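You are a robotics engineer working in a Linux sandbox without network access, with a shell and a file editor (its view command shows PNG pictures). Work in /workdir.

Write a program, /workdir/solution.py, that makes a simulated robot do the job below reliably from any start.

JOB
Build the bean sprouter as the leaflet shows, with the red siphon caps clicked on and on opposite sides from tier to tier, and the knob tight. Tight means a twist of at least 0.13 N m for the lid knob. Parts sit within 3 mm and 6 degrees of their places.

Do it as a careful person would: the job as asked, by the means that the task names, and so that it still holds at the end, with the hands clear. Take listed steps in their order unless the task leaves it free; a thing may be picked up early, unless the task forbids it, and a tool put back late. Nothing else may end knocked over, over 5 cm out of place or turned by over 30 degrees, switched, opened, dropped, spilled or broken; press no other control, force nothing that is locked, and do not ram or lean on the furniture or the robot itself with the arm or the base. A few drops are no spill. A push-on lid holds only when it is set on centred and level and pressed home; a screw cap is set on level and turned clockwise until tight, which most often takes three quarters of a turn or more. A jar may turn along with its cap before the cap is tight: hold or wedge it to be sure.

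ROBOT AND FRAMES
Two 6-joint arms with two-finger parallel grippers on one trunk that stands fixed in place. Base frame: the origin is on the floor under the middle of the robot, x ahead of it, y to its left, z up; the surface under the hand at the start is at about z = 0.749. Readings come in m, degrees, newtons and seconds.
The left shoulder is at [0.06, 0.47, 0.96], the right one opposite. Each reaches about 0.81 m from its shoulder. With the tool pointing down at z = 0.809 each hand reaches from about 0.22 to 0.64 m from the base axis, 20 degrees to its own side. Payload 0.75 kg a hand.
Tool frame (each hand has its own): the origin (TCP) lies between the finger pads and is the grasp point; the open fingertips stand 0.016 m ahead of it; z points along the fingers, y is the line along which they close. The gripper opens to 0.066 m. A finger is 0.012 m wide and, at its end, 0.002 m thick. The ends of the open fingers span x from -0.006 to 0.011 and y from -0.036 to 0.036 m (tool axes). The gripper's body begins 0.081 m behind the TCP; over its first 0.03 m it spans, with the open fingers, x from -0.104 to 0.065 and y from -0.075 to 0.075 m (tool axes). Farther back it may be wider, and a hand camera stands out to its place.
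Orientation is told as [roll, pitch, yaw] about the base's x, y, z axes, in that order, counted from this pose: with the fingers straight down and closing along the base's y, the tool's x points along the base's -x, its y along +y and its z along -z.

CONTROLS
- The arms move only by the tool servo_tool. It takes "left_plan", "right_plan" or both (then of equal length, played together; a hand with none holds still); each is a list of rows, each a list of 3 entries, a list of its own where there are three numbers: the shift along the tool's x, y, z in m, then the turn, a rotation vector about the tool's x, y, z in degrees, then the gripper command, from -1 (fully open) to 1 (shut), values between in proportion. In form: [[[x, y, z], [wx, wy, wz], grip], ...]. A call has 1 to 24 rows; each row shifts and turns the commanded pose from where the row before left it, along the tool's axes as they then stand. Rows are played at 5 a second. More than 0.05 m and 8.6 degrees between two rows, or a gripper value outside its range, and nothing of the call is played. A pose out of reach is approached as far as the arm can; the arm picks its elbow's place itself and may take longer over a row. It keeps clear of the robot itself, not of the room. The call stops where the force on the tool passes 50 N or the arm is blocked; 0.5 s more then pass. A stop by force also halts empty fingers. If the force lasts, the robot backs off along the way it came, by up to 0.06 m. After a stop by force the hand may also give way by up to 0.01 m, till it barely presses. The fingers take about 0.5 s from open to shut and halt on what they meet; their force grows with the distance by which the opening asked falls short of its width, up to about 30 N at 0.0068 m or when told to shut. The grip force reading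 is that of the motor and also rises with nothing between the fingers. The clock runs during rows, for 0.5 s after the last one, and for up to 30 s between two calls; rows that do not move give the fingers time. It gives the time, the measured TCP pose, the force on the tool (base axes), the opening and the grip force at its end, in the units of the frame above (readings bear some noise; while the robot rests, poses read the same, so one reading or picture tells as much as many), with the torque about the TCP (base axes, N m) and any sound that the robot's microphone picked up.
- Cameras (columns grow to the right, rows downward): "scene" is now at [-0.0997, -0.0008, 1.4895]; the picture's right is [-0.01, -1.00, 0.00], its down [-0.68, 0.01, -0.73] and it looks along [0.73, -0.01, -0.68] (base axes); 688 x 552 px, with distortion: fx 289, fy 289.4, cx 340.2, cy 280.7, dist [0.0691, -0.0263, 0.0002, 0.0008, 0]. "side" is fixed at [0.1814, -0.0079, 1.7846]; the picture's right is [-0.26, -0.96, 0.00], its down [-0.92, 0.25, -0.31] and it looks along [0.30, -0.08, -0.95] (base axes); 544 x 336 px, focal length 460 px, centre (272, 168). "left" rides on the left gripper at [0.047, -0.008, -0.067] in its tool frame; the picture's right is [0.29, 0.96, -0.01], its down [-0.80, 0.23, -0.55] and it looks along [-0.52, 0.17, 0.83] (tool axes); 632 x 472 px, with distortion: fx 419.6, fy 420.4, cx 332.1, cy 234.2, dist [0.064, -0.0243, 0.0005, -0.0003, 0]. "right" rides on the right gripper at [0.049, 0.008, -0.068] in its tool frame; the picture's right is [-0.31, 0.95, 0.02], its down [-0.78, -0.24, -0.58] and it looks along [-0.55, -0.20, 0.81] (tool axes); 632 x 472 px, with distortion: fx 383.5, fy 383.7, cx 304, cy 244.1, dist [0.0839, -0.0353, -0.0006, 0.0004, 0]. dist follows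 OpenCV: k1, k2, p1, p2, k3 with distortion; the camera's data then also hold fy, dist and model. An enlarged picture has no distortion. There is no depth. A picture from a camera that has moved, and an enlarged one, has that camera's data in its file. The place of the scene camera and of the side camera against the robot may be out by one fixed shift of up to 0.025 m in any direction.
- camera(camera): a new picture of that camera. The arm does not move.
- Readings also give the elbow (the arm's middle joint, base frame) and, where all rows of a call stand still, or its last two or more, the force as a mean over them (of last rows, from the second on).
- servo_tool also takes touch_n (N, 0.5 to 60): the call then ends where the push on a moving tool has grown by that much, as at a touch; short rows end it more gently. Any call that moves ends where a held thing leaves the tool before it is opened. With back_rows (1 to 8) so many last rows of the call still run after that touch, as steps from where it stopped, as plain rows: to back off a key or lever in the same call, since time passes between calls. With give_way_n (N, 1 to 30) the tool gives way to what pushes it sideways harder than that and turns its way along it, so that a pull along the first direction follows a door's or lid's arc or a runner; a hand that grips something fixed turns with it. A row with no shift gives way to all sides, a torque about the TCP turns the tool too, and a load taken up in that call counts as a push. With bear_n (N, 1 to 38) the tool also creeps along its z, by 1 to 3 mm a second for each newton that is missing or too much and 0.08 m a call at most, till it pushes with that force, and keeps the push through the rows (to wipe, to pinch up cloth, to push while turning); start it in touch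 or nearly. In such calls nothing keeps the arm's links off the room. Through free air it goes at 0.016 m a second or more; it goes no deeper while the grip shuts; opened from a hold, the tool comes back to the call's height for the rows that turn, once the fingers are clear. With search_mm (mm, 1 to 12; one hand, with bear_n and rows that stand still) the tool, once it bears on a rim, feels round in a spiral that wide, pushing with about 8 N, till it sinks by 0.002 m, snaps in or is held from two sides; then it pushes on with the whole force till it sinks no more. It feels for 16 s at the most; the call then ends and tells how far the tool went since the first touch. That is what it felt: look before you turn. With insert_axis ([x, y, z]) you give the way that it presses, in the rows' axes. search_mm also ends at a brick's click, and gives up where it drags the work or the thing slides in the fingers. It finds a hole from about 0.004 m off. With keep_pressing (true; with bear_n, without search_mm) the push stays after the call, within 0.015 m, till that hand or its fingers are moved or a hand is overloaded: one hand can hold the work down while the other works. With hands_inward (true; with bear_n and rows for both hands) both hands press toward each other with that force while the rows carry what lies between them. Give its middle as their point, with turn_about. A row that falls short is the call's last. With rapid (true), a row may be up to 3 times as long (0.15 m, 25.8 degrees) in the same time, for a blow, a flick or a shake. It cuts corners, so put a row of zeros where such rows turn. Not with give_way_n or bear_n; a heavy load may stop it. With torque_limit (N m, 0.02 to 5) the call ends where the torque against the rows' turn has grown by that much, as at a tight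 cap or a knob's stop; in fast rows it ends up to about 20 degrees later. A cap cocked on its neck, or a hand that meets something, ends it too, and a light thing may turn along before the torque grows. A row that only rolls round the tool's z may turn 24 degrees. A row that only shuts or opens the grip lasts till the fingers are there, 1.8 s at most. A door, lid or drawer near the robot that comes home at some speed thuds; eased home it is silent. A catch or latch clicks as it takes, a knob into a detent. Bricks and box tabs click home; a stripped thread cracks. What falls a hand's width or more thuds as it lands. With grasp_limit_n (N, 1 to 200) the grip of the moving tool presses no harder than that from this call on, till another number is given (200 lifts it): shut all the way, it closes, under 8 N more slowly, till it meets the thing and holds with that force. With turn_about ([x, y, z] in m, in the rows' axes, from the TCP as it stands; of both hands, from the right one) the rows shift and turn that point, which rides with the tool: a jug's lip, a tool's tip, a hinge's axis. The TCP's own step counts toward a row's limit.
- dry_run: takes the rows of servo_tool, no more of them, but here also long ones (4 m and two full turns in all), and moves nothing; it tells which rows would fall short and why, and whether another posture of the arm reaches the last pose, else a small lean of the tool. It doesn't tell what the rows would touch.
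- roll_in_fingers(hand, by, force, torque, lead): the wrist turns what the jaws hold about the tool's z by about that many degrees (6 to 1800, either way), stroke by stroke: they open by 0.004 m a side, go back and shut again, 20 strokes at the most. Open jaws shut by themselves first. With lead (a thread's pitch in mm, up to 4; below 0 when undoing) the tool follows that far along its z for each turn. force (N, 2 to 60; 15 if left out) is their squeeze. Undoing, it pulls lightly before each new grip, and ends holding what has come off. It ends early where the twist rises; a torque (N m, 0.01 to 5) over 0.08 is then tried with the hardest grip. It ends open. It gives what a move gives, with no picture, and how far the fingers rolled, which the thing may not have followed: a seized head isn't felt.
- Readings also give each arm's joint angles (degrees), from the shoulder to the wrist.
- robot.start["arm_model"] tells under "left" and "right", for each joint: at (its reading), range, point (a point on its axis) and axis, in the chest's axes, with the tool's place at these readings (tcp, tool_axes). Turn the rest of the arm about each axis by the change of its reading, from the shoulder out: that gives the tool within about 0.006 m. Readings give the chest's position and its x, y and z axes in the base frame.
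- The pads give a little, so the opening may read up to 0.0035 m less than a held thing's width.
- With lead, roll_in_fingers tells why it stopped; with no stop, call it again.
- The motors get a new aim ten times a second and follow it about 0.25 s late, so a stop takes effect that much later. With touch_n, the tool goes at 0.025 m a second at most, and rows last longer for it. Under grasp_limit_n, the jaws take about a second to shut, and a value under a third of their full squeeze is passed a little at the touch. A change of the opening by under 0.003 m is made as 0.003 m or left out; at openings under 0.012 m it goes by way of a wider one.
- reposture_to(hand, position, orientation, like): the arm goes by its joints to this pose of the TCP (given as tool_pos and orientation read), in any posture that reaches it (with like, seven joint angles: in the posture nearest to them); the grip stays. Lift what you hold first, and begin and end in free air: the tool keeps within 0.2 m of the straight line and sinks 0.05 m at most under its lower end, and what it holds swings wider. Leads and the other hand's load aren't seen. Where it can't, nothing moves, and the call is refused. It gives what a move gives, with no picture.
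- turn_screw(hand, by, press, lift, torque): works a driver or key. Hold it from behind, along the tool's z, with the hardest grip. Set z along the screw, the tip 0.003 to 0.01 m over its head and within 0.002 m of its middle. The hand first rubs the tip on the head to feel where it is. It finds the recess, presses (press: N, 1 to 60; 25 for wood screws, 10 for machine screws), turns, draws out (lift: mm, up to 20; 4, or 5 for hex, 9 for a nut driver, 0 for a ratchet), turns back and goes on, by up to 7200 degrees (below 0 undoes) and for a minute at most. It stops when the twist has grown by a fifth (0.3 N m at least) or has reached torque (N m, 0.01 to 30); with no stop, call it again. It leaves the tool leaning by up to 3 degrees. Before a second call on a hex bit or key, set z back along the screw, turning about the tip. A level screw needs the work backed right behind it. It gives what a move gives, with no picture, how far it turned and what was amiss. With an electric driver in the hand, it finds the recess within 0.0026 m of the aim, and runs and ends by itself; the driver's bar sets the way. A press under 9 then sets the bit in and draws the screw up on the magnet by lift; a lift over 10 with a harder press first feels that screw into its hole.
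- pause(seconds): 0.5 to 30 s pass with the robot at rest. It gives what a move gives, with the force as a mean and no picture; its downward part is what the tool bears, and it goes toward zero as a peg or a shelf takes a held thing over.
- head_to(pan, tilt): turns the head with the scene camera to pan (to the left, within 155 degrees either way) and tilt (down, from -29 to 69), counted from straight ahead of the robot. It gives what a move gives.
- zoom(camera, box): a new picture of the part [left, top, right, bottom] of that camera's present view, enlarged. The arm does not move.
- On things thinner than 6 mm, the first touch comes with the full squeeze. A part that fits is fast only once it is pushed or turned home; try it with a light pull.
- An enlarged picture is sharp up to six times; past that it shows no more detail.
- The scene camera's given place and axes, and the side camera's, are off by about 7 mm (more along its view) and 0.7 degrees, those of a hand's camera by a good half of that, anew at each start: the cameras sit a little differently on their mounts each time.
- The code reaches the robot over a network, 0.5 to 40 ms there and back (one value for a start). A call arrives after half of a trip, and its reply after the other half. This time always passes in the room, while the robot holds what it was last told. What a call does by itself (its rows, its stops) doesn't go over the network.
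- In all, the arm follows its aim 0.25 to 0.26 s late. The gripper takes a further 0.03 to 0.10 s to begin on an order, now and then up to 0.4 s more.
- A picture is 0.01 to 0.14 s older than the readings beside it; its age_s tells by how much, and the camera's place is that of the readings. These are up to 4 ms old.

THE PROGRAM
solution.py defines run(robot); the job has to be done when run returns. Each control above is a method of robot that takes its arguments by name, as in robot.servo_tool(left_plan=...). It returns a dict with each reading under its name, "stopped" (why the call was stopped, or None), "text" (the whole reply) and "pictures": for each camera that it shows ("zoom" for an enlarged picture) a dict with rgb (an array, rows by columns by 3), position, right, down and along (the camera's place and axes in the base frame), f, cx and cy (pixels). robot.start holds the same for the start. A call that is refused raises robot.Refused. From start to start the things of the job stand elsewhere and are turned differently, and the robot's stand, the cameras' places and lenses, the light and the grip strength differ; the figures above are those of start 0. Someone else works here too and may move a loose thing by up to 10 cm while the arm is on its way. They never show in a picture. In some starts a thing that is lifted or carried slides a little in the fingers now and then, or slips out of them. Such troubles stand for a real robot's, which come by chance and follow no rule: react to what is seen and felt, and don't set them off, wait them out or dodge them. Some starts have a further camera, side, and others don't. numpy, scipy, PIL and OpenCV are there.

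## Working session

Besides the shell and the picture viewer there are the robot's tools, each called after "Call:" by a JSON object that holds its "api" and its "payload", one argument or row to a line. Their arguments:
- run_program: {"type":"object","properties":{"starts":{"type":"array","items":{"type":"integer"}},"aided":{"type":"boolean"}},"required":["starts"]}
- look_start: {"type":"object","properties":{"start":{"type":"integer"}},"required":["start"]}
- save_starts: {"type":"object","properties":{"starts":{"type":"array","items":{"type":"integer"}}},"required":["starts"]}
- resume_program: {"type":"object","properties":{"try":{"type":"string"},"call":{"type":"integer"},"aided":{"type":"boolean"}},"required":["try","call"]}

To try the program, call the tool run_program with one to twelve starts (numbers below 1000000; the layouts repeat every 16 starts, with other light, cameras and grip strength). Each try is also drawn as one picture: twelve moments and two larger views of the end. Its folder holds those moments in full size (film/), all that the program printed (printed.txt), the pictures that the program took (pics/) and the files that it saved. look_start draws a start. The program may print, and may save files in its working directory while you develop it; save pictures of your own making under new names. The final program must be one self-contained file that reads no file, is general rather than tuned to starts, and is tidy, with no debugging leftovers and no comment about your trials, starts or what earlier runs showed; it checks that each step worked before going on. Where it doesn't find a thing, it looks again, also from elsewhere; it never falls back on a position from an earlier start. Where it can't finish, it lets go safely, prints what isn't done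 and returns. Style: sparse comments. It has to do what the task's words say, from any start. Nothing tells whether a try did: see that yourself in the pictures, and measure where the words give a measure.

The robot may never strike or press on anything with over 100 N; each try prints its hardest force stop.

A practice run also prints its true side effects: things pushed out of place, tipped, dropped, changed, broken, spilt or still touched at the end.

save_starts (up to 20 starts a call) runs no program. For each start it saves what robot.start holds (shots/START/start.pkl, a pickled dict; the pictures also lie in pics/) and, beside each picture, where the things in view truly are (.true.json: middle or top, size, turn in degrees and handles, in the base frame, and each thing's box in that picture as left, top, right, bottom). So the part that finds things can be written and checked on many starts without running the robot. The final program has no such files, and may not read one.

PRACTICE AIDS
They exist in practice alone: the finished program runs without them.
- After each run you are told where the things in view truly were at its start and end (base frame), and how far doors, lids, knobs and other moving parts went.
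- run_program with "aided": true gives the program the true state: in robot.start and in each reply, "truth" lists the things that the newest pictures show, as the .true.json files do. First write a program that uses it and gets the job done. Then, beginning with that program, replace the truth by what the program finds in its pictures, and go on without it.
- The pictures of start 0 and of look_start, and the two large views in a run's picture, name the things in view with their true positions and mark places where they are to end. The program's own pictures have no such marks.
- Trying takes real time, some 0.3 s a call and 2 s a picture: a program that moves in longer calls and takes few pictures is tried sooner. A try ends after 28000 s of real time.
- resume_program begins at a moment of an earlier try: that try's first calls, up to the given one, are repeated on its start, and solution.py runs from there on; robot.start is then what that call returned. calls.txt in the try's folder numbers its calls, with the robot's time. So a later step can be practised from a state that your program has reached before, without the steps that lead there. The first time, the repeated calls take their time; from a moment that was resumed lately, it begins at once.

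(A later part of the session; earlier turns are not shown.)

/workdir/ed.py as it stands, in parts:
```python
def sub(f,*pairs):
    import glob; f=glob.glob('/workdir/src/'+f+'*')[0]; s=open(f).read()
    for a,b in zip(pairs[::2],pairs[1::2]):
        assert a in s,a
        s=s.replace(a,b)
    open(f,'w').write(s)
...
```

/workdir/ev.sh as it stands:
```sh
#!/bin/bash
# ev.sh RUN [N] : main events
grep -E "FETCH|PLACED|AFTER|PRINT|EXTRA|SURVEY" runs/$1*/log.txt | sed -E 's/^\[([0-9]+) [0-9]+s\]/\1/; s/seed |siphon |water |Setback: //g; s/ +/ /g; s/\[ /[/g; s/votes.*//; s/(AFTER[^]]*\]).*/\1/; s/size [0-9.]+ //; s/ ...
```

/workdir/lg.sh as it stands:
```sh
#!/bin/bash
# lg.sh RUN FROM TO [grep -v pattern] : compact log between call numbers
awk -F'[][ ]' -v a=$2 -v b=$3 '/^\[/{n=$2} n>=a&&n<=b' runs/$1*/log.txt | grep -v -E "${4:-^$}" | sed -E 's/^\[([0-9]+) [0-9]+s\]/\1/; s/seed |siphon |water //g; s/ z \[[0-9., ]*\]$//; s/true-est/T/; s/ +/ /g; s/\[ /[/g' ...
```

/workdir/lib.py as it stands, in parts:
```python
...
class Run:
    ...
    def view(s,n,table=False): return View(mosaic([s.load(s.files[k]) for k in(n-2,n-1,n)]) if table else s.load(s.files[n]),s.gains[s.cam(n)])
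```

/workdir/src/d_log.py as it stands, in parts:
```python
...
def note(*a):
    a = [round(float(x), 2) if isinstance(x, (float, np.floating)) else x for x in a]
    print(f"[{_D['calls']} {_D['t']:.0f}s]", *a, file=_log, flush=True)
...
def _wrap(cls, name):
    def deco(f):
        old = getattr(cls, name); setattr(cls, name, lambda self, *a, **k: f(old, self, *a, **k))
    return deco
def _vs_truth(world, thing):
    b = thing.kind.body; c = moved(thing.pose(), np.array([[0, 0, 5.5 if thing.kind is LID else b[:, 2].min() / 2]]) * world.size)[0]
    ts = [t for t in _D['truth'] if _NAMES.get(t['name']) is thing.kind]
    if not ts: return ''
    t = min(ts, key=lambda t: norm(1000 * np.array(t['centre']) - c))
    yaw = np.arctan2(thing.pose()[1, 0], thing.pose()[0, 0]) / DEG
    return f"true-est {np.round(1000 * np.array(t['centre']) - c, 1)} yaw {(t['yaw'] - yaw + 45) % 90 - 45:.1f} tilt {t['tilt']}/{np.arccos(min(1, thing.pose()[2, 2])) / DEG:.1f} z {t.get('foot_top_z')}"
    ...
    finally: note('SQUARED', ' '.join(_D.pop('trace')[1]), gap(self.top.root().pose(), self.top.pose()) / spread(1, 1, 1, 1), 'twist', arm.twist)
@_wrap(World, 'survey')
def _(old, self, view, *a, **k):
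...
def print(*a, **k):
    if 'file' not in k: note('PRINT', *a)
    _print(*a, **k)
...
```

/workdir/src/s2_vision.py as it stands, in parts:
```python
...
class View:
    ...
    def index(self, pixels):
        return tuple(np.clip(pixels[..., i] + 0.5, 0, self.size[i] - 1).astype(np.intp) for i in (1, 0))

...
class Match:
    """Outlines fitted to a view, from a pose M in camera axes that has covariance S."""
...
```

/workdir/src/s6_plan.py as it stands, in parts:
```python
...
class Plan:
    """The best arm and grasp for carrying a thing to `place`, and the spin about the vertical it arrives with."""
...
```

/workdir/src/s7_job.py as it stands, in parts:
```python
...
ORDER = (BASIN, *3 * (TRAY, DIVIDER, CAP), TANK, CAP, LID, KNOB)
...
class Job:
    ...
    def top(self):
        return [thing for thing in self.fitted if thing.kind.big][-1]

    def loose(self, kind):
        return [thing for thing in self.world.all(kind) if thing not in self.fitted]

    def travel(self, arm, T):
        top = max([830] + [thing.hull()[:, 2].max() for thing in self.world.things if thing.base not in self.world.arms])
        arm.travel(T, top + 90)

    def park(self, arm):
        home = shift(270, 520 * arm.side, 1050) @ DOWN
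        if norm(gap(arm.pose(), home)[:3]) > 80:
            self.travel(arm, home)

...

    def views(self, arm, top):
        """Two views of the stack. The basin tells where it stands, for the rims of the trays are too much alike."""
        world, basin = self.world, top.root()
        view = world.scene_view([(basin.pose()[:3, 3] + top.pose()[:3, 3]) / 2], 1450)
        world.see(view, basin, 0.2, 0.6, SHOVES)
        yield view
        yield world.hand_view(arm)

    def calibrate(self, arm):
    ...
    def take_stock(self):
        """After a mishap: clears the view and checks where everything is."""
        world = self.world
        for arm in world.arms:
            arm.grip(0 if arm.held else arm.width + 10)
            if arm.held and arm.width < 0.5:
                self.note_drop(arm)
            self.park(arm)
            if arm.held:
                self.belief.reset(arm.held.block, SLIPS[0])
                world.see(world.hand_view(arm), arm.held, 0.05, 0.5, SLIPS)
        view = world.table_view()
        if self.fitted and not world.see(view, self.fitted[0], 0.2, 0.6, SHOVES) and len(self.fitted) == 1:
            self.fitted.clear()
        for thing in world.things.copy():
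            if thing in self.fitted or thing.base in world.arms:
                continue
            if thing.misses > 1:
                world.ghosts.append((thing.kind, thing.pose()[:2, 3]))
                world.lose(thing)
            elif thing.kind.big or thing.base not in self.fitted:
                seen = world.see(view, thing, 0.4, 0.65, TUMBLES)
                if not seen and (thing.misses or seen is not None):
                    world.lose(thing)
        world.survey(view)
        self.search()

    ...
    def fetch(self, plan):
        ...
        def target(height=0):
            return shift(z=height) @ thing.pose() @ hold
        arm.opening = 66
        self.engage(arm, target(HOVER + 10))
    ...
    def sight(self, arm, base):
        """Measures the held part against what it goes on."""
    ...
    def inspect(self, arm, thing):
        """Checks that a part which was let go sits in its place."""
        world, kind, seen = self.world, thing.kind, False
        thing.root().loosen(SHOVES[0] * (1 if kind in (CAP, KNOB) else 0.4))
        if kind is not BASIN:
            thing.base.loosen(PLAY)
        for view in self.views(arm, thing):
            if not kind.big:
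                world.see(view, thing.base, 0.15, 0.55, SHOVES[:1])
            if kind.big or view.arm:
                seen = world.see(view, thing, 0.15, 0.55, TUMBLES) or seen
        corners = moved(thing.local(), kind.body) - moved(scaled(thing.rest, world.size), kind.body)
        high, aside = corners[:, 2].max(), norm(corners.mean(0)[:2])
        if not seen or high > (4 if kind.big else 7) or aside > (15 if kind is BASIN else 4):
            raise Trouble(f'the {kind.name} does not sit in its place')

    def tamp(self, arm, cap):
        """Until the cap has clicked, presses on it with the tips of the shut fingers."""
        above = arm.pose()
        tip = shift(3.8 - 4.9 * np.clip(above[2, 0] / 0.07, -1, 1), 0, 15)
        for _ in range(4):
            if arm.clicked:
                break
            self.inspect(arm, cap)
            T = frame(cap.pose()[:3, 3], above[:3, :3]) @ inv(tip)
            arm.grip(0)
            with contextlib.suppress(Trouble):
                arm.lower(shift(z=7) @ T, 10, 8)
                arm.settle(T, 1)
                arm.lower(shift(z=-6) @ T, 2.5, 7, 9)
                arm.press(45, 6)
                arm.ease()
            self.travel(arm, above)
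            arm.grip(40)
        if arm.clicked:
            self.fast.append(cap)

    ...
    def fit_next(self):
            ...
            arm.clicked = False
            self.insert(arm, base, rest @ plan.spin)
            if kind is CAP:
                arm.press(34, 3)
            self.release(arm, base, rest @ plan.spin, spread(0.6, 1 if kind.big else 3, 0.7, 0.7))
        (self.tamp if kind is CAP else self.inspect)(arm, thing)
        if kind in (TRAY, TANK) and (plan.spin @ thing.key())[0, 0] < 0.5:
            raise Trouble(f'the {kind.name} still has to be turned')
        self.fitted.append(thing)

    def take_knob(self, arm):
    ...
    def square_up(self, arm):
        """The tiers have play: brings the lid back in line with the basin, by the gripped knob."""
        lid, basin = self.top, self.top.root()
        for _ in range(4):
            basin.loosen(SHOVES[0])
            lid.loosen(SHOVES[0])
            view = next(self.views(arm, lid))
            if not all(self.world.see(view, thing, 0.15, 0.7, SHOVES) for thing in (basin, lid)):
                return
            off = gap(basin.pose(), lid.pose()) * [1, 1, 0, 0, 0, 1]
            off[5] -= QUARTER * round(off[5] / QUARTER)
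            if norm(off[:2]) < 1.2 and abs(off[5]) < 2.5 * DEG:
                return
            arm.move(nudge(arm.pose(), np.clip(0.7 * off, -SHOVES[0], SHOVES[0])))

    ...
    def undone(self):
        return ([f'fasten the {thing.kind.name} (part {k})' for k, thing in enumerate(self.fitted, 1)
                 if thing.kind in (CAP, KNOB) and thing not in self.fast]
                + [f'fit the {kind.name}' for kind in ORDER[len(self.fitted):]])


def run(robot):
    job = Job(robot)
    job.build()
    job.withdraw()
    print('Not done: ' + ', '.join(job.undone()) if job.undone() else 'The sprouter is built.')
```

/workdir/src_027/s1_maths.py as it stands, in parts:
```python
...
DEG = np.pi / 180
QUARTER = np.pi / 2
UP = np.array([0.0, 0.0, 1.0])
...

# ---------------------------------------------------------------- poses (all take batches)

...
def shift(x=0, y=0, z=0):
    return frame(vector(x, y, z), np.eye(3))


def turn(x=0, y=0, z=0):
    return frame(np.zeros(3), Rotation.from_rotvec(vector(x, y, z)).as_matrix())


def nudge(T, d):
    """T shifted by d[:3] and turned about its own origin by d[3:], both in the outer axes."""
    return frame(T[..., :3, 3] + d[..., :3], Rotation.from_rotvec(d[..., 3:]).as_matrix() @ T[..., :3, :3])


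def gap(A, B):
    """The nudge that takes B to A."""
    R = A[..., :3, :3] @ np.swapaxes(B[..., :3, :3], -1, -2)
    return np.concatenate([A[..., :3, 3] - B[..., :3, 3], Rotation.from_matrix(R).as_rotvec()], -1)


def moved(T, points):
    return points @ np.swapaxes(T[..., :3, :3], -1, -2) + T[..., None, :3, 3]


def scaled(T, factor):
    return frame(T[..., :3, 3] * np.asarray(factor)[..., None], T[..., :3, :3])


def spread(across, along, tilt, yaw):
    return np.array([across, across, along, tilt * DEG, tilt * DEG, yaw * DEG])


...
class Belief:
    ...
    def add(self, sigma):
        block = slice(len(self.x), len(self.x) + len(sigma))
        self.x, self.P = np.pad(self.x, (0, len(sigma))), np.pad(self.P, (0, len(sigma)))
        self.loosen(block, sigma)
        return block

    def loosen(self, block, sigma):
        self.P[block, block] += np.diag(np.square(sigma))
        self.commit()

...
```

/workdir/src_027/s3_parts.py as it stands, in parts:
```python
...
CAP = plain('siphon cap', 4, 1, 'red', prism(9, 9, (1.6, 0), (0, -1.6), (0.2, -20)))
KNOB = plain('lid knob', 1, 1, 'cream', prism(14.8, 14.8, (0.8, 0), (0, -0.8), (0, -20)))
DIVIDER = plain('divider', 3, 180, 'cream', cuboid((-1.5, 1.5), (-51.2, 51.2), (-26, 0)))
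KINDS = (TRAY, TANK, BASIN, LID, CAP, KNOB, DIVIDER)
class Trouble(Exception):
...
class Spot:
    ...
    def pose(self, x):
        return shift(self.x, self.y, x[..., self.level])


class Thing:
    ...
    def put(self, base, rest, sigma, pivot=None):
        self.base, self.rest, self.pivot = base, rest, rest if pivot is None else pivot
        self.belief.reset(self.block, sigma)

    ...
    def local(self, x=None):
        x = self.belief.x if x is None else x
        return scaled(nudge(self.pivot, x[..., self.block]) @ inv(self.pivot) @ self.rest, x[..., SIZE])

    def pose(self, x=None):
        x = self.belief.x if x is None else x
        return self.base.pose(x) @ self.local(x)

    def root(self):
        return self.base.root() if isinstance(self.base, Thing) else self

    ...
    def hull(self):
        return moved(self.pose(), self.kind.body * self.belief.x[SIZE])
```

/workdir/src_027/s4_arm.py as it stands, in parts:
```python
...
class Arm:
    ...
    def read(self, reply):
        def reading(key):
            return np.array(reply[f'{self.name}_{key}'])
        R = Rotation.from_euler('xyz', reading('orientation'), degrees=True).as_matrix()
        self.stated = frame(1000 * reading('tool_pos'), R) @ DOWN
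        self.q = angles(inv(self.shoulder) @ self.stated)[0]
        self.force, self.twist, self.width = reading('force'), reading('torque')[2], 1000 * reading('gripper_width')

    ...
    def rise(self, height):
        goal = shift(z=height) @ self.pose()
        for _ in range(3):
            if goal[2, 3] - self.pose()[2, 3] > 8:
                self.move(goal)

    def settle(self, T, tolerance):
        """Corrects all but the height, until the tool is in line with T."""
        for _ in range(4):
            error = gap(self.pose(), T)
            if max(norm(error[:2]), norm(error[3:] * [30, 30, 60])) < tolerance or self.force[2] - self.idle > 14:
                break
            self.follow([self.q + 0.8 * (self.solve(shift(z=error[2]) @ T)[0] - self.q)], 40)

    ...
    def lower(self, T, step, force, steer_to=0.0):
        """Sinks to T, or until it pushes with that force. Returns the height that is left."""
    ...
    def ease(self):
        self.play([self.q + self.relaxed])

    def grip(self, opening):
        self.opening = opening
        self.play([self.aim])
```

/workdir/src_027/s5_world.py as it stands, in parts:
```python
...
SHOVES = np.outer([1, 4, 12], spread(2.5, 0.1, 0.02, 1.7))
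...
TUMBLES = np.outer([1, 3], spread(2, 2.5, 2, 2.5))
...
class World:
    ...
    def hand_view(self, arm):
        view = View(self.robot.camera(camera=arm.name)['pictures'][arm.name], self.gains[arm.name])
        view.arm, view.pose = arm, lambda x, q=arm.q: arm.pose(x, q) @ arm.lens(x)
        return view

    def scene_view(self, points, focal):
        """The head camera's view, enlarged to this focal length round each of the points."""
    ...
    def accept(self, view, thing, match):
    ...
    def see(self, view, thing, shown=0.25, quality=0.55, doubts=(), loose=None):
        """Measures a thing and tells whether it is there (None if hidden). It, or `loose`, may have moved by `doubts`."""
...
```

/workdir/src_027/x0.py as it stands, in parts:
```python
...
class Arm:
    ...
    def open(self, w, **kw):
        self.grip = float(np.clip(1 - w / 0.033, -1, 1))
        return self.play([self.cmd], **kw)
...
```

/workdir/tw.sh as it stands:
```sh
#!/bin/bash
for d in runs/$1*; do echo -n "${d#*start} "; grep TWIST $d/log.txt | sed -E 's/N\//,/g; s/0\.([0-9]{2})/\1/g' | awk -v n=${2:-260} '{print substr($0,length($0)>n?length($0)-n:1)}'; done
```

```bash
cd /workdir && cat > u1.py <<'E'
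# wider match of a fitted tier in scene views: how far does it stray from the expected pose?
exec(open('lib.py').read())
for name in sys.argv[1:]:
    r=Run(name); seen=set(); out=[]
    for m in r.M:
        n,kn,held,M0,S0,M,q,blk,arm,qs,clear=m
        if kn not in('seed tray','water tank') or held or arm or n<60 or (n,blk) in seen: continue
        seen.add((n,blk)); v=r.view(n)
        if np.unpackbits(clear).size>v.valid.size+8: continue
        v.clear=np.unpackbits(clear)[:v.valid.size].reshape(v.valid.shape)
        kind=[k for k in KINDS if k.name==kn][0]
        R=np.kron(np.eye(2),M0[:3,:3]); S=S0+R@np.diag(TUMBLES[0]**2)@R.T
        b=max((Match(v,kind.shapes,M0,S,s) for s in range(2)),key=lambda m:m.quality)
        d=gap(inv(M0)@b.pose,np.eye(4)); hi=(moved(inv(M0)@b.pose,kind.body)-kind.body)[:,2].max()
        out.append((n,q,b.quality,b.shown,norm(d[3:5])/DEG,hi))
    o=np.array(out)
    if '030_start89' in name: print(o[:14])
    print(name,len(o),'qmin %.2f tilt p50 %.2f max %.2f high p50 %.2f max %.2f'%(o[:,1].min(),np.median(o[:,4]),o[:,4].max(),np.median(o[:,5]),o[:,5].max()))
E
python3 u1.py 030_start89 030_start76 030_start82 030_start85 030_start95 026_start66 026_start69 026_start73 021_start48 021_start49 021_start50; grep -h "AFTER divider" runs/0[23]*/log.txt | awk -F'[][]' '{split($4,a," "); if (a[1]>2||a[1]<-2||a[3]>3||a[3]<-3) print}'; grep -l "AFTER divider \[-5.69" runs/*/log.txt
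```

```text
[[105.     1.     1.     0.76   0.33   1.22]
 [123.     1.     1.     0.69   0.17   0.5 ]
 [127.     1.     1.     0.69   0.1    0.16]
 [152.     1.     1.     0.78   0.09   0.33]
 [196.     0.9    1.     0.76   3.39   6.32]
 [201.     0.86   1.     0.71   3.47   6.18]
 [223.     0.84   1.     0.76   3.46   6.25]
 [239.     1.     1.     0.47   0.79   1.54]
 [245.     0.95   0.95   0.4    0.89   1.68]
 [280.     0.98   1.     0.35   0.69   1.  ]
 [285.     0.89   0.89   0.13   0.14   0.3 ]
 [304.     1.     1.     0.45   1.18   1.46]
 [320.     1.     1.     0.67   2.14   3.39]
 [328.     0.99   0.99   0.61   0.42   0.68]]
030_start89 37 qmin 0.84 tilt p50 0.46 max 3.47 high p50 0.73 max 6.32
030_start76 30 qmin 0.00 tilt p50 0.29 max 0.88 high p50 0.36 max 1.15
030_start82 31 qmin 0.81 tilt p50 0.19 max 0.96 high p50 0.12 max 1.15
030_start85 29 qmin 0.94 tilt p50 0.39 max 0.95 high p50 0.65 max 1.94
030_start95 31 qmin 0.95 tilt p50 0.15 max 0.82 high p50 0.08 max 1.53
026_start66 29 qmin 0.86 tilt p50 0.17 max 0.85 high p50 0.04 max 1.71
026_start69 29 qmin 0.88 tilt p50 0.28 max 0.77 high p50 0.46 max 1.80
026_start73 30 qmin 0.95 tilt p50 0.34 max 1.20 high p50 0.19 max 1.32
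021_start48 29 qmin 0.28 tilt p50 0.30 max 0.86 high p50 0.36 max 2.08
021_start49 29 qmin 0.90 tilt p50 0.36 max 0.70 high p50 0.42 max 2.30
021_start50 29 qmin 0.63 tilt p50 0.22 max 0.90 high p50 0.16 max 1.63
[1448 1247s] AFTER divider [-5.69  0.42 -2.19  0.57  2.04 -3.05] 
[486 477s] AFTER divider [ 0.15 -0.18  4.32 -0.17 -0.   -0.23] 
[407 395s] AFTER divider [-0.51 -0.09  3.21 -0.07  0.07  0.09] 
[291 292s] AFTER divider [-0.58 -0.16 -4.19 -0.33  0.47 -0.17] 
runs/020_start43/log.txt
```

```bash
cd /workdir && cp -r src src_030 && cat mk.sh src/d_drop.py ed.py && python3 - <<'E'
exec(open('ed.py').read())
sub('s7',
"""        top = max([830] + [thing.hull()[:, 2].max() for thing in self.world.things if thing.base not in self.world.arms])
        arm.travel(T, top + 90)
""",
"""        tops = [thing.hull()[:, 2].max() for thing in self.world.things if thing.root().base not in self.world.arms]
        arm.travel(T, max([830, *tops]) + 90)
""",
'''    def views(self, arm, top):
        """Two views of the stack. The basin tells where it stands, for the rims of the trays are too much alike."""
        world, basin = self.world, top.root()
        view = world.scene_view([(basin.pose()[:3, 3] + top.pose()[:3, 3]) / 2], 1450)
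        world.see(view, basin, 0.2, 0.6, SHOVES)
        yield view
        yield world.hand_view(arm)
''',
'''    def stack_view(self, top):
        """The basin tells where the stack stands, for the rims of the trays are too much alike."""
        world, basin = self.world, top.root()
        view = world.scene_view([(basin.pose()[:3, 3] + top.pose()[:3, 3]) / 2], 1450)
        world.see(view, basin, 0.2, 0.6, SHOVES)
        return view

    def views(self, arm, top):
        yield self.stack_view(top)
        yield self.world.hand_view(arm)
''',
"view = next(self.views(arm, lid))","view = self.stack_view(lid)",
"elif thing.kind.big or thing.base not in self.fitted:","elif thing.kind.big or isinstance(thing.base, Spot):",
"            return shift(z=height) @ thing.pose() @ hold\n",
"            return shift(z=height) @ (thing.pose() if kind.big else upright(thing.pose())) @ hold\n",
"""        corners = moved(thing.local(), kind.body) - moved(scaled(thing.rest, world.size), kind.body)
        high, aside = corners[:, 2].max(), norm(corners.mean(0)[:2])
""",
"""        here, seat = thing.local(), scaled(thing.rest, world.size)
        high, aside = (moved(here, kind.body) - moved(seat, kind.body))[:, 2].max(), norm(gap(here, seat)[:2])
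""",
'''    def tamp(self, arm, cap):
''',
'''    def leans(self, tier):
        """Whether a tier has been tipped out of its seat."""
        world = self.world
        tier.root().loosen(SHOVES[0])
        view = self.stack_view(tier)
        match = world.match(view, tier, tier.block, TUMBLES[0])
        lean = norm(np.cross((view.pose(self.belief.x) @ match.pose)[:3, 2], tier.root().pose()[:3, 2]))
        if match.quality < 0.8 or lean < 2.2 * DEG:
            return False
        tier.loosen(TUMBLES[0])
        world.accept(view, tier, match)
        return True

    def tamp(self, arm, cap):
''',
"""        self.fitted.append(thing)
""",
"""        self.fitted += [thing] + [part for part in self.loose(DIVIDER) + self.loose(CAP) if part.base is thing]
        if kind is CAP:
            self.park(arm)
            if self.leans(base):
                del self.fitted[self.fitted.index(base):]
                raise Trouble(f'the {base.kind.name} has to be seated anew')
""",
"""        return ([f'fasten the {thing.kind.name} (part {k})' for k, thing in enumerate(self.fitted, 1)
                 if thing.kind in (CAP, KNOB) and thing not in self.fast]
                + [f'fit the {kind.name}' for kind in ORDER[len(self.fitted):]])
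""",
"""        steps = ['seat the tiers level'] if len(self.fitted) > 1 and self.leans(self.top) else []
        steps += [f'fasten the {thing.kind.name} (part {k})' for k, thing in enumerate(self.fitted, 1)
                  if thing.kind in (CAP, KNOB) and thing not in self.fast]
        return steps + [f'fit the {kind.name}' for kind in ORDER[len(self.fitted):]]
""")
sub('s1',
'''def moved(T, points):''',
'''def upright(T):
    return nudge(T, np.r_[0, 0, 0, np.cross(T[:3, 2], UP)])


def moved(T, points):''')
E
sed -i 's/# ---------------------------------------------------------------- poses (all take batches)/# ---------------------------------------------------------------- poses, single or in batches/' src/s1*.py
```

```text
#!/bin/bash
cd /workdir; cat src/s[0-9]_*.py > solution.py; for f in "$@"; do cat src/d_$f.py >> solution.py; done; python3 -c "compile(open('solution.py').read(),'s','exec')"; wc -l solution.py


_F = dict(rng=None, arm=None, cut=None, done=0, KINDS=(TRAY, TANK, LID, BASIN), P=0.45, MAX=3)
_getattr = _Robot.__getattr__
def _faulty(s, name):
    call = _getattr(s, name)
    def servo(**k):
        if _F['arm'] is None: return call(**k)
        (key, rows), = k.items(); arm, _F['arm'] = _F['arm'], None
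        n = int(_F['rng'].integers(3, len(rows) + 1)); rows = [list(r) for r in rows[:n]]
        for r in rows[-3:]: r[2] = 1 - (arm.width + 14) / 33
        T = links(arm.aim)[2]
        for r in rows: T = T @ nudge(np.eye(4), np.r_[1000 * np.array(r[0]), DEG * np.array(r[1])])
        _F['cut'] = angles(T)[0]; r = call(**{key: rows}); note('PRINT INJECTED', arm.held.kind.name, 'row', n, 'of', len(k[key]))
        return dict(r, stopped='injected drop')
    return servo if name == 'servo_tool' else call
_Robot.__getattr__ = _faulty
@_wrap(Arm, 'travel')
def _(old, self, *a):
    if _F['rng'] is None: _F['rng'] = np.random.default_rng(int(self.robot.start['pictures']['scene']['rgb'].sum()))
    if self.held and self.held.kind in _F['KINDS'] and _F['done'] < _F['MAX'] and not hasattr(self.held, 'dropped') and _F['rng'].random() < _F['P']:
        _F['arm'] = self; _F['done'] += 1; self.held.dropped = True
    try: return old(self, *a)
    finally:
        if _F['cut'] is not None: self.aim, self.adrift, _F['cut'] = _F['cut'], False, None
@_wrap(World, 'table_view')
def _(old, self):
    v = old(self); self.robot.camera(camera='scene')
    note('PRINT TILTED', [(t['name'], np.round(1000 * np.array(t['centre'])), t['tilt']) for t in _D['truth'] if t['name'] in _NAMES and t['tilt'] > 2])
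    return v
def sub(f,*pairs):
    import glob; f=glob.glob('/workdir/src/'+f+'*')[0]; s=open(f).read()
    for a,b in zip(pairs[::2],pairs[1::2]):
        assert a in s,a
        s=s.replace(a,b)
    open(f,'w').write(s)
def between(f,a,b,new):
    import glob; f=glob.glob('/workdir/src/'+f+'*')[0]; s=open(f).read()
    i=s.index(a); j=s.index(b,i+1) if b else len(s); open(f,'w').write(s[:i]+new+s[j:])
```

```bash
cd /workdir && python3 - <<'E'
exec(open('ed.py').read())
sub('s7',"""    print('Not done: ' + ', '.join(job.undone()) if job.undone() else 'The sprouter is built.')""",
"""    undone = job.undone()
    print('Not done: ' + ', '.join(undone) if undone else 'The sprouter is built.')""")
sub('d_log',"@_wrap(World, 'survey')","""@_wrap(Job, 'leans')
def _(old, self, tier):
    r = old(self, tier); m = _P[-1]
    note('LEAN', tier.kind.name, r, norm(np.cross((_D['view'].pose(self.belief.x) @ m[5])[:3, 2], tier.root().pose()[:3, 2])) / DEG, 'q', m[6], _vs_truth(self.world, tier)); return r
@_wrap(World, 'survey')""")
E
sed -i 's/EXTRA|SURVEY/EXTRA|SURVEY|LEAN/' ev.sh
cat > src/d_tip.py <<'E'


_T = {}
@_wrap(Job, 'fit_next')
def _(old, self):
    if not _T:
        _T['rng'] = np.random.default_rng(int(self.world.robot.start['pictures']['scene']['rgb'].sum()))
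        _T['at'] = list(_T['rng'].choice([3, 6, 9, 11], 2, replace=False))
    if len(self.fitted) in _T['at']:
        _T['at'].remove(len(self.fitted)); tier = self.top; base, rest = tier.base, tier.rest
        plan = Plan(self.world, tier, tier.pose()); self.fetch(plan); arm = plan.arm
        way = turn(z=QUARTER * _T['rng'].integers(4))[:3, 0] * 4.5
        def target(h): return base.pose() @ shift(*way + h * UP) @ scaled(rest, self.world.size) @ inv(tier.local())
        arm.lower(target(14), 10, 8); self.sight(arm, base); arm.settle(target(0), .6); arm.lower(target(0), 2, 3); arm.ease()
        arm.held = None; tier.put(base, rest, spread(0.3, 0.2, 0.1, 0.3)); arm.grip(16); arm.rise(70)
        self.park(arm); self.stack_view(tier); note('PRINT INJECTED tip', tier.kind.name, way, _vs_truth(self.world, tier))
    return old(self)
E
./mk.sh log tip
```

```text
1553 solution.py
```

Call:
{"api": "run_program", "payload": {
  "starts": [89,76,82,85,95,90],
  "aided": true
}}

```text
start 89: the program ran to its end; ended at 839 s after 841 calls; force stops 0; side effects: none; picture: runs/031_start89/film.png
truly, at the start (base frame, m): sprouter basin middle [0.469, -0.155, 0.777], turned -163.0 degrees; seed tray middle [0.515, 0.222, 0.795], turned 166.0 degrees; seed divider middle [0.543, -0.307, 0.787], turned 112.0 degrees; seed tray middle [0.387, 0.234, 0.795], turned -112.0 degrees; seed divider middle [0.513, -0.372, 0.787], turned 123.0 degrees; seed tray middle [0.515, 0.082, 0.795], turned -56.0 degrees; seed divider middle [0.55, -0.404, 0.787], turned 112.0 degrees; water tank middle [0.38, -0.457, 0.794], turned -129.0 degrees; sprouter lid middle [0.371, 0.085, 0.79], turned 93.0 degrees; siphon cap middle [0.335, -0.311, 0.784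], turned -55.0 degrees; siphon cap middle [0.369, -0.357, 0.784], turned -11.0 degrees; siphon cap middle [0.405, -0.309, 0.784], turned 82.0 degrees; siphon cap middle [0.4, -0.338, 0.784], turned -21.0 degrees; lid knob middle [0.521, -0.492, 0.784], turned 59.0 degrees; seed tray board middle [0.451, 0.163, 0.764], turned -99.0 degrees; fittings board middle [0.46, -0.404, 0.769], turned -83.0 degrees
truly, at the end (base frame, m): sprouter basin middle [0.352, -0.068, 0.777], turned 178.0 degrees; seed tray middle [0.353, -0.068, 0.849], turned 88.0 degrees; seed divider middle [0.353, -0.057, 0.815], turned 88.0 degrees; seed tray middle [0.352, -0.068, 0.815], turned -92.0 degrees; seed divider middle [0.352, -0.08, 0.849], turned 88.0 degrees; seed tray middle [0.352, -0.068, 0.884], turned -92.0 degrees; seed divider middle [0.353, -0.057, 0.884], turned 88.0 degrees; water tank middle [0.352, -0.068, 0.918], turned 87.0 degrees; sprouter lid middle [0.352, -0.068, 0.948], turned 86.0 degrees; siphon cap middle [0.354, -0.041, 0.846], turned -29.0 degrees; siphon cap middle [0.351, -0.095, 0.881], turned 13.0 degrees; siphon cap middle [0.352, -0.095, 0.812], turned 110.0 degrees; siphon cap middle [0.354, -0.041, 0.915], turned 30.0 degrees; lid knob middle [0.352, -0.068, 0.962], turned 123.0 degrees; kitchen scale tare button middle [0.351, 0.463, 0.773], slid to -0.0 (shut 0.0, open 0.002); kitchen scale middle [0.437, 0.518, 0.763], turned -90.0 degrees
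truly, parts that move: kitchen scale tare button slides from 0 (shut) to 2 (open) mm: -0 at the start, -0 to -0 on the way, -0 at the end
Setback: the siphon cap is not where it was
Setback: the water tank has to be seated anew
The sprouter is built.

start 76: the program ran to its end; ended at 906 s after 927 calls; force stops 0; side effects: none; picture: runs/031_start76/film.png
truly, at the start (base frame, m): sprouter basin middle [0.434, 0.033, 0.773], turned 30.0 degrees; seed tray middle [0.316, -0.364, 0.791], turned -82.0 degrees; seed divider middle [0.437, -0.237, 0.783], turned -58.0 degrees; seed tray middle [0.386, 0.322, 0.793], turned -171.0 degrees; seed divider middle [0.429, -0.288, 0.783], turned 123.0 degrees; seed tray middle [0.54, 0.355, 0.793], turned 81.0 degrees; seed divider middle [0.432, -0.349, 0.783], turned 90.0 degrees; water tank middle [0.53, 0.204, 0.793], turned -72.0 degrees; sprouter lid middle [0.401, 0.192, 0.788], turned 102.0 degrees; siphon cap middle [0.237, -0.228, 0.78], turned -32.0 degrees; siphon cap middle [0.258, -0.267, 0.78], turned 123.0 degrees; siphon cap middle [0.31, -0.229, 0.78], turned 138.0 degrees; siphon cap middle [0.356, -0.255, 0.78], turned -36.0 degrees; lid knob middle [0.433, -0.404, 0.78], turned -10.0 degrees; fittings board middle [0.378, -0.317, 0.764], turned -85.0 degrees; seed tray board middle [0.465, 0.269, 0.761], turned -87.0 degrees
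truly, at the end (base frame, m): sprouter basin middle [0.298, -0.035, 0.773], turned -1.0 degrees; seed tray middle [0.298, -0.036, 0.848], turned -92.0 degrees; seed divider middle [0.299, -0.024, 0.848], turned -92.0 degrees; seed tray middle [0.298, -0.036, 0.812], turned 89.0 degrees; seed divider middle [0.298, -0.048, 0.883], turned 88.0 degrees; seed tray middle [0.298, -0.036, 0.883], turned 88.0 degrees; seed divider middle [0.297, -0.048, 0.812], turned 89.0 degrees; water tank middle [0.298, -0.037, 0.919], turned -93.0 degrees; sprouter lid middle [0.298, -0.036, 0.949], turned 87.0 degrees; siphon cap middle [0.296, -0.064, 0.916], turned -34.0 degrees; siphon cap middle [0.297, -0.064, 0.845], turned 131.0 degrees; siphon cap middle [0.298, -0.008, 0.809], turned 156.0 degrees; siphon cap middle [0.299, -0.008, 0.881], turned -4.0 degrees; lid knob middle [0.298, -0.036, 0.964], turned 134.0 degrees; kitchen scale tare button middle [0.402, 0.589, 0.769], slid to -0.0 (shut 0.0, open 0.002); porridge oats box middle [0.535, -0.647, 0.866], turned -57.0 degrees
truly, parts that move: kitchen scale tare button slides from 0 (shut) to 2 (open) mm: -0 at the start, -0 to -0 on the way, -0 at the end
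Setback: the seed tray has to be seated anew
Setback: the seed tray has to be seated anew
The sprouter is built.

start 82: the program ran to its end; ended at 910 s after 908 calls; force stops 0; side effects: none; picture: runs/031_start82/film.png
truly, at the start (base frame, m): sprouter basin middle [0.426, -0.062, 0.765], turned 164.0 degrees; seed tray middle [0.333, 0.175, 0.783], turned 70.0 degrees; seed divider middle [0.475, -0.224, 0.775], turned 86.0 degrees; seed tray middle [0.477, 0.322, 0.783], turned 158.0 degrees; seed divider middle [0.447, -0.279, 0.775], turned -52.0 degrees; seed tray middle [0.325, 0.323, 0.783], turned 98.0 degrees; seed divider middle [0.456, -0.353, 0.775], turned 89.0 degrees; water tank middle [0.485, 0.185, 0.783], turned -18.0 degrees; sprouter lid middle [0.326, -0.364, 0.778], turned 75.0 degrees; siphon cap middle [0.302, -0.17, 0.772], turned -86.0 degrees; siphon cap middle [0.288, -0.255, 0.772], turned -53.0 degrees; siphon cap middle [0.352, -0.178, 0.772], turned 95.0 degrees; siphon cap middle [0.37, -0.222, 0.772], turned -52.0 degrees; lid knob middle [0.46, -0.402, 0.772], turned 78.0 degrees; fittings board middle [0.395, -0.3, 0.756], turned -94.0 degrees; seed tray board middle [0.409, 0.248, 0.751], turned -97.0 degrees
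truly, at the end (base frame, m): sprouter basin middle [0.308, -0.033, 0.765], turned 175.0 degrees; seed tray middle [0.306, -0.033, 0.877], turned 84.0 degrees; seed divider middle [0.307, -0.045, 0.805], turned 85.0 degrees; seed tray middle [0.307, -0.033, 0.805], turned 85.0 degrees; seed divider middle [0.305, -0.045, 0.877], turned -96.0 degrees; seed tray middle [0.307, -0.033, 0.841], turned -96.0 degrees; seed divider middle [0.308, -0.021, 0.841], turned 84.0 degrees; water tank middle [0.306, -0.033, 0.914], turned -96.0 degrees; sprouter lid middle [0.306, -0.033, 0.944], turned 84.0 degrees; siphon cap middle [0.309, -0.005, 0.874], turned -82.0 degrees; siphon cap middle [0.31, -0.005, 0.802], turned -42.0 degrees; siphon cap middle [0.303, -0.061, 0.911], turned 105.0 degrees; siphon cap middle [0.304, -0.061, 0.838], turned -40.0 degrees; lid knob middle [0.306, -0.033, 0.959], turned 108.0 degrees; kitchen scale tare button middle [0.332, 0.543, 0.76], slid to -0.0 (shut 0.0, open 0.002); kitchen scale middle [0.42, 0.594, 0.75], turned -92.0 degrees
truly, parts that move: kitchen scale tare button slides from 0 (shut) to 2 (open) mm: -0 at the start, -0 to -0 on the way, -0 at the end
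Setback: the basin is not where it was
Setback: the seed tray has to be seated anew
Setback: the seed tray has to be seated anew
The sprouter is built.

start 85: the program ran to its end; ended at 964 s after 924 calls; force stops 0; side effects: none; picture: runs/031_start85/film.png
truly, at the start (base frame, m): sprouter basin middle [0.523, -0.116, 0.772], turned 44.0 degrees; seed tray middle [0.363, 0.111, 0.789], turned 105.0 degrees; seed divider middle [0.573, -0.301, 0.782], turned 99.0 degrees; seed tray middle [0.344, 0.245, 0.789], turned -160.0 degrees; seed divider middle [0.579, -0.338, 0.782], turned 109.0 degrees; seed tray middle [0.515, 0.132, 0.789], turned 3.0 degrees; seed divider middle [0.578, -0.407, 0.782], turned -115.0 degrees; water tank middle [0.494, 0.289, 0.789], turned -160.0 degrees; sprouter lid middle [0.419, -0.428, 0.785], turned 70.0 degrees; siphon cap middle [0.367, -0.262, 0.779], turned -34.0 degrees; siphon cap middle [0.362, -0.315, 0.779], turned 10.0 degrees; siphon cap middle [0.424, -0.277, 0.779], turned -91.0 degrees; siphon cap middle [0.43, -0.333, 0.779], turned -1.0 degrees; lid knob middle [0.566, -0.446, 0.779], turned 84.0 degrees; fittings board middle [0.493, -0.377, 0.762], turned -85.0 degrees; seed tray board middle [0.427, 0.197, 0.757], turned -84.0 degrees
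truly, at the end (base frame, m): sprouter basin middle [0.344, -0.066, 0.772], turned 79.0 degrees; seed tray middle [0.344, -0.066, 0.89], turned -103.0 degrees; seed divider middle [0.341, -0.079, 0.851], turned 78.0 degrees; seed tray middle [0.344, -0.066, 0.851], turned 78.0 degrees; seed divider middle [0.347, -0.054, 0.89], turned 77.0 degrees; seed tray middle [0.344, -0.066, 0.813], turned -101.0 degrees; seed divider middle [0.347, -0.054, 0.813], turned -101.0 degrees; water tank middle [0.344, -0.066, 0.928], turned 78.0 degrees; sprouter lid middle [0.343, -0.066, 0.96], turned 78.0 degrees; siphon cap middle [0.35, -0.037, 0.925], turned -16.0 degrees; siphon cap middle [0.35, -0.037, 0.848], turned 31.0 degrees; siphon cap middle [0.337, -0.095, 0.886], turned -81.0 degrees; siphon cap middle [0.338, -0.095, 0.81], turned 26.0 degrees; lid knob middle [0.343, -0.066, 0.976], turned -66.0 degrees; kitchen scale tare button middle [0.318, 0.494, 0.765], slid to -0.0 (shut 0.0, open 0.002); kitchen scale middle [0.398, 0.558, 0.755], turned -84.0 degrees
truly, parts that move: kitchen scale tare button slides from 0 (shut) to 2 (open) mm: -0 at the start, -0 to -0 on the way, -0 at the end
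Setback: the siphon cap is not where it was
Setback: the seed tray has to be seated anew
Setback: the siphon cap does not sit in its place
The sprouter is built.

start 95: the program ran to its end; ended at 921 s after 927 calls; force stops 0; side effects: none; picture: runs/031_start95/film.png
truly, at the start (base frame, m): sprouter basin middle [0.454, -0.054, 0.777], turned 9.0 degrees; seed tray middle [0.385, 0.127, 0.796], turned 90.0 degrees; seed divider middle [0.503, -0.175, 0.786], turned 64.0 degrees; seed tray middle [0.356, 0.273, 0.796], turned -163.0 degrees; seed divider middle [0.524, -0.224, 0.786], turned 97.0 degrees; seed tray middle [0.502, 0.293, 0.796], turned 160.0 degrees; seed divider middle [0.53, -0.272, 0.786], turned 83.0 degrees; water tank middle [0.516, 0.149, 0.796], turned -156.0 degrees; sprouter lid middle [0.383, -0.322, 0.788], turned 177.0 degrees; siphon cap middle [0.356, -0.163, 0.783], turned 156.0 degrees; siphon cap middle [0.357, -0.232, 0.783], turned 128.0 degrees; siphon cap middle [0.403, -0.142, 0.783], turned -70.0 degrees; siphon cap middle [0.413, -0.201, 0.783], turned 159.0 degrees; lid knob middle [0.498, -0.342, 0.783], turned -89.0 degrees; seed tray board middle [0.44, 0.218, 0.765], turned -79.0 degrees; fittings board middle [0.458, -0.259, 0.768], turned -83.0 degrees
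truly, at the end (base frame, m): sprouter basin middle [0.341, -0.044, 0.777], turned -10.0 degrees; seed tray middle [0.341, -0.043, 0.813], turned -100.0 degrees; seed divider middle [0.343, -0.032, 0.813], turned 80.0 degrees; seed tray middle [0.341, -0.042, 0.88], turned -100.0 degrees; seed divider middle [0.34, -0.053, 0.846], turned 80.0 degrees; seed tray middle [0.341, -0.042, 0.846], turned 80.0 degrees; seed divider middle [0.343, -0.031, 0.88], turned 80.0 degrees; water tank middle [0.341, -0.041, 0.913], turned 79.0 degrees; sprouter lid middle [0.341, -0.041, 0.942], turned 169.0 degrees; siphon cap middle [0.346, -0.016, 0.911], turned 153.0 degrees; siphon cap middle [0.346, -0.017, 0.844], turned 132.0 degrees; siphon cap middle [0.336, -0.069, 0.81], turned -56.0 degrees; siphon cap middle [0.336, -0.067, 0.877], turned 158.0 degrees; lid knob middle [0.341, -0.041, 0.955], turned -102.0 degrees; kitchen scale tare button middle [0.347, 0.591, 0.773], slid to -0.0 (shut 0.0, open 0.002); kitchen scale middle [0.432, 0.648, 0.763], turned -89.0 degrees
truly, parts that move: kitchen scale tare button slides from 0 (shut) to 2 (open) mm: -0 at the start, -0 to -0 on the way, -0 at the end
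Setback: the siphon cap is not where it was
Setback: the water tank has to be seated anew
The sprouter is built.

start 90: the program ran to its end; ended at 924 s after 956 calls; force stops 0; side effects: none; picture: runs/031_start90/film.png
truly, at the start (base frame, m): sprouter basin middle [0.398, 0.054, 0.773], turned 128.0 degrees; seed tray middle [0.303, -0.273, 0.79], turned -179.0 degrees; seed divider middle [0.412, -0.14, 0.782], turned 109.0 degrees; seed tray middle [0.314, 0.391, 0.792], turned 165.0 degrees; seed divider middle [0.435, -0.198, 0.782], turned 87.0 degrees; seed tray middle [0.471, 0.334, 0.792], turned -100.0 degrees; seed divider middle [0.438, -0.237, 0.782], turned 61.0 degrees; water tank middle [0.417, 0.215, 0.792], turned 176.0 degrees; sprouter lid middle [0.297, 0.239, 0.787], turned 86.0 degrees; siphon cap middle [0.268, -0.108, 0.779], turned 35.0 degrees; siphon cap middle [0.252, -0.189, 0.779], turned -89.0 degrees; siphon cap middle [0.304, -0.138, 0.779], turned -60.0 degrees; siphon cap middle [0.306, -0.191, 0.779], turned 130.0 degrees; lid knob middle [0.4, -0.29, 0.779], turned -168.0 degrees; fittings board middle [0.356, -0.214, 0.764], turned -89.0 degrees; seed tray board middle [0.38, 0.293, 0.761], turned -100.0 degrees
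truly, at the end (base frame, m): sprouter basin middle [0.285, -0.006, 0.773], turned 90.0 degrees; seed tray middle [0.285, -0.006, 0.81], turned -91.0 degrees; seed divider middle [0.284, 0.005, 0.878], turned 89.0 degrees; seed tray middle [0.284, -0.006, 0.844], turned 89.0 degrees; seed divider middle [0.283, -0.018, 0.844], turned 89.0 degrees; seed tray middle [0.284, -0.007, 0.878], turned -91.0 degrees; seed divider middle [0.284, 0.005, 0.81], turned 90.0 degrees; water tank middle [0.284, -0.007, 0.912], turned 88.0 degrees; sprouter lid middle [0.285, -0.007, 0.941], turned 88.0 degrees; siphon cap middle [0.284, -0.033, 0.807], turned 42.0 degrees; siphon cap middle [0.284, -0.033, 0.875], turned -81.0 degrees; siphon cap middle [0.285, 0.02, 0.909], turned -41.0 degrees; siphon cap middle [0.285, 0.02, 0.841], turned 132.0 degrees; lid knob middle [0.285, -0.007, 0.955], turned 6.0 degrees; kitchen scale tare button middle [0.253, 0.634, 0.769], slid to -0.0 (shut 0.0, open 0.002); porridge oats box middle [0.508, -0.603, 0.861], turned -28.0 degrees
truly, parts that move: kitchen scale tare button slides from 0 (shut) to 2 (open) mm: -0 at the start, -0 to -0 on the way, -0 at the end
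Setback: the seed tray has to be seated anew
Setback: the water tank has to be seated anew
The sprouter is built.
```

```bash
cd /workdir && for s in 89 76 82 85 95 90; do echo == $s; grep -E "LEAN|PRINT|SQUARED" runs/031_start$s/log.txt | sed -E 's/^\[([0-9]+) [0-9]+s\]/\1/; s/seed |siphon |water |Setback: //g; s/ +/ /g; s/true-est.*tilt/tilt/; s/ z \[.*//' | cut -c1-150; done
```

```text
== 89
181 LEAN tray False 0.14 q 0.99 tilt 0/0.2
302 PRINT INJECTED tip tray [-4.5 0. 0. ] tilt 0/0.2
304 PRINT the cap is not where it was
354 LEAN tray False 0.06 q 1.0 tilt 0/0.2
478 LEAN tray False 0.13 q 1.0 tilt 0/0.2
544 PRINT INJECTED tip tank [-0. -4.5 0. ] tilt 4/0.2
589 LEAN tank True 3.38 q 1.0 tilt 4/3.4
589 PRINT the tank has to be seated anew
838 SQUARED (-0.5,0.1,-0.1|0.9|4N7) [ -0.53 -0.22 -144.76 -0.11 -0.09 2.22] twist -0.14
841 LEAN lid False 0.4 q 1.0 tilt 0/0.1
841 PRINT The sprouter is built.
== 76
196 PRINT INJECTED tip tray [0. 4.5 0. ] tilt 4/0.0
236 LEAN tray True 3.12 q 1.0 tilt 3/3.3
236 PRINT the tray has to be seated anew
393 LEAN tray False 0.19 q 1.0 tilt 0/0.2
521 PRINT INJECTED tip tray [4.5 0. 0. ] tilt 4/0.2
568 LEAN tray True 3.42 q 1.0 tilt 3/3.4
568 PRINT the tray has to be seated anew
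690 LEAN tank False 0.17 q 1.0 tilt 0/0.1
924 SQUARED (0.1,0.3,-0.0|1.1|7N1) [ -0.16 1.13 -148.77 0.11 -0.22 1.89] twist -0.15
927 LEAN lid False 0.34 q 1.0 tilt 0/0.2
927 PRINT The sprouter is built.
== 82
34 PRINT the basin is not where it was
196 LEAN tray False 0.14 q 0.99 tilt 0/0.0
312 PRINT INJECTED tip tray [-0. -4.5 0. ] tilt 4/0.0
356 LEAN tray True 3.61 q 0.99 tilt 4/3.7
356 PRINT the tray has to be seated anew
513 PRINT INJECTED tip tray [0. 4.5 0. ] tilt 4/0.1
555 LEAN tray True 3.57 q 1.0 tilt 4/3.7
555 PRINT the tray has to be seated anew
670 LEAN tank False 0.27 q 1.0 tilt 0/0.1
905 SQUARED (-0.5,1.6,0.9|1.5|-0N10) [ 0.65 -0.11 -150.52 -0.1 -0.26 0.76] twist 0.01
908 LEAN lid False 0.47 q 1.0 tilt 0/0.3
908 PRINT The sprouter is built.
== 85
145 PRINT the cap is not where it was
191 LEAN tray False 0.1 q 1.0 tilt 0/0.1
308 PRINT INJECTED tip tray [0. 4.5 0. ] tilt 4/0.1
349 LEAN tray True 3.42 q 1.0 tilt 4/3.6
349 PRINT the tray has to be seated anew
511 PRINT INJECTED tip tray [0. 4.5 0. ] tilt 4/0.1
549 PRINT the cap does not sit in its place
599 LEAN tray False 0.12 q 1.0 tilt 0/0.2
675 LEAN tank False 0.19 q 1.0 tilt 0/0.2
921 SQUARED (-0.1,0.1,-1.3|1.0|0N9) (-0.8,0.1,-1.2|2.9|-2N3) [ -0.59 -0.09 -159.75 -0.19 -0.09 1.47] twist -0.03
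924 LEAN lid False 0.46 q 1.0 tilt 0/0.2
924 PRINT The sprouter is built.
== 95
139 PRINT the cap is not where it was
184 LEAN tray False 0.15 q 1.0 tilt 0/0.0
308 LEAN tray False 0.13 q 1.0 tilt 0/0.2
416 PRINT INJECTED tip tray [-4.5 0. 0. ] tilt 4/0.1
480 LEAN tray False 0.17 q 1.0 tilt 0/0.2
554 PRINT INJECTED tip tank [-0. -4.5 0. ] tilt 4/0.2
617 LEAN tank True 3.84 q 1.0 tilt 4/3.9
617 PRINT the tank has to be seated anew
924 SQUARED (0.3,0.6,-0.1|1.4|0N9) (0.6,1.7,0.0|1.9|0N8) [ 0.04 0.31 -140. -0.2 -0.25 -89.55] twist -0.03
927 LEAN lid False 0.5 q 1.0 tilt 0/0.3
927 PRINT The sprouter is built.
== 90
170 PRINT INJECTED tip tray [4.5 0. 0. ] tilt 4/0.0
214 LEAN tray True 3.71 q 1.0 tilt 4/3.8
214 PRINT the tray has to be seated anew
406 LEAN tray False 0.09 q 1.0 tilt 0/0.1
559 LEAN tray False 0.12 q 1.0 tilt 0/0.1
619 PRINT INJECTED tip tank [0. 4.5 0. ] tilt 4/0.1
666 LEAN tank True 3.43 q 1.0 tilt 4/3.5
666 PRINT the tank has to be seated anew
952 SQUARED (0.5,0.2,-0.1|0.8|6N1) (0.4,-0.0,-0.0|2.5|9N4) [ -0.04 0.27 -142.53 -0.1 -0.28 -87.69] twist -0.15
956 LEAN lid False 0.59 q 1.0 tilt 0/0.3
956 PRINT The sprouter is built.
```

```bash
cd /workdir && W=200 ./lg.sh 031_start95 915 2000 TWIST; for s in 89 76 90 95; do grep TWIST runs/031_start$s/log.txt | tr ' ' '\n' | tail -12 | tr '\n' ' '; echo; done; tail -3 runs/031_start95/calls.txt | cut -c1-200; ls runs/031_start95/pics | tail -4; cat runs/031_start95/pics/$(ls runs/031_start95/pics | grep true | tail -1) | head -c 700
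```

```text
919 SQUARE
920 v920 scene basin q1.00 s0.38 z2.4 [2.57 0.21 -0.05 -0. -0. -7.84] T [6.7 0.1 6. ] yaw -7.6 tilt 0/0.0
920 v920 scene basin q1.00 s0.35 z0.4 [0.15 -0.02 -0.07 -0. -0. -0.03] T [4.4 -0. 6. ] yaw 0.3 tilt 0/0.0
920 v920 scene lid q1.00 s0.45 z1.2 [-3.19 0.65 0.08 0. 0.01 -0.12] T [1.8 -2. 3.3] yaw -0.6 tilt 0/0.3
922 v922 scene basin q1.00 s0.35 z0.1 [0.15 -0.02 -0.05 -0. -0. 0.09] T [4.4 0. 6. ] yaw 0.3 tilt 0/0.0
922 v922 scene basin q1.00 s0.35 z0.3 [0.11 0.01 -0.06 -0. -0. -0. ] T [4.4 0. 6. ] yaw 0.2 tilt 0/0.0
922 v922 scene lid q1.00 s0.45 z0.8 [0.55 -0.09 0.1 0. 0.02 1.2 ] T [2.9 0.9 3.3] yaw 1.4 tilt 0/0.3
924 v924 scene basin q1.00 s0.35 z0.1 [0.12 0.07 -0.03 -0. -0. -0.07] T [4.4 0. 6.1] yaw 0.2 tilt 0/0.0
924 v924 scene basin q1.00 s0.35 z0.2 [0.07 0.01 -0.04 -0. -0. -0. ] T [4.3 -0. 6.1] yaw 0.3 tilt 0/0.0
924 v924 scene lid q1.00 s0.45 z0.6 [1.16 -0.02 -0.03 -0. 0.01 0.65] T [2.5 1.3 3.3] yaw 0.3 tilt 0/0.3
924 SQUARED (0.3,0.6,-0.1|1.4|0N9) (0.6,1.7,0.0|1.9|0N8) [0.04 0.31 -140. -0.2 -0.25 -89.55] twist -0.03
927 v927 scene basin q1.00 s0.35 z0.1 [0.02 -0.09 -0.06 -0. -0. 0.01] T [4.3 -0. 6.1] yaw 0.2 tilt 0/0.0
927 v927 scene lid q1.00 s0.77 z2.2 [3.98 -1.84 -0.68 0.16 0.11 0.22] T [4.5 3.4 3.3] yaw -0.3 tilt 0/0.3
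927 LEAN lid False 0.5 q 1.0 T [4.5 3.4 3.3] yaw -0.3 tilt 0/0.3
927 PRINT The sprouter is built.
-2/12N/0.13 -1/10N/0.16 -1/16N/0.15 -0/17N/0.16 0/17N/0.16 1/16N/0.14 2/16N/0.20 2/18N/0.25 3/15N/0.32 3/18N/0.32 3/9N/0.01 1/2N/0.01o 
-88/16N/0.23 -87/15N/0.23 -86/17N/0.21 -86/15N/0.22 -85/15N/0.23 -84/16N/0.25 -83/11N/0.18 -83/20N/0.23 -82/12N/0.33 -82/14N/0.34 -82/11N/0.08 -84/-1N/0.01o 
-107/15N/0.13 -106/17N/0.10 -104/14N/0.20 -103/16N/0.24 -103/17N/0.21 -102/15N/0.25 -101/21N/0.23 -101/19N/0.28 -100/14N/0.35 -100/15N/0.30 -100/13N/-0.02 -104/-0N/0.02o 
105/17N/0.24 106/18N/0.21 107/17N/0.25 107/18N/0.24 108/20N/0.15 109/17N/0.20 110/17N/0.28 110/15N/0.27 111/16N/0.30 111/15N/0.29 111/5N/0.06 109/-0N/0.00o 
925 917.1 s servo_tool
926 921.4 s servo_tool
927 921.4 s zoom
979_zoom.json
979_zoom.png
983_zoom.json
983_zoom.pngcat: runs/031_start95/pics/: Is a directory
```

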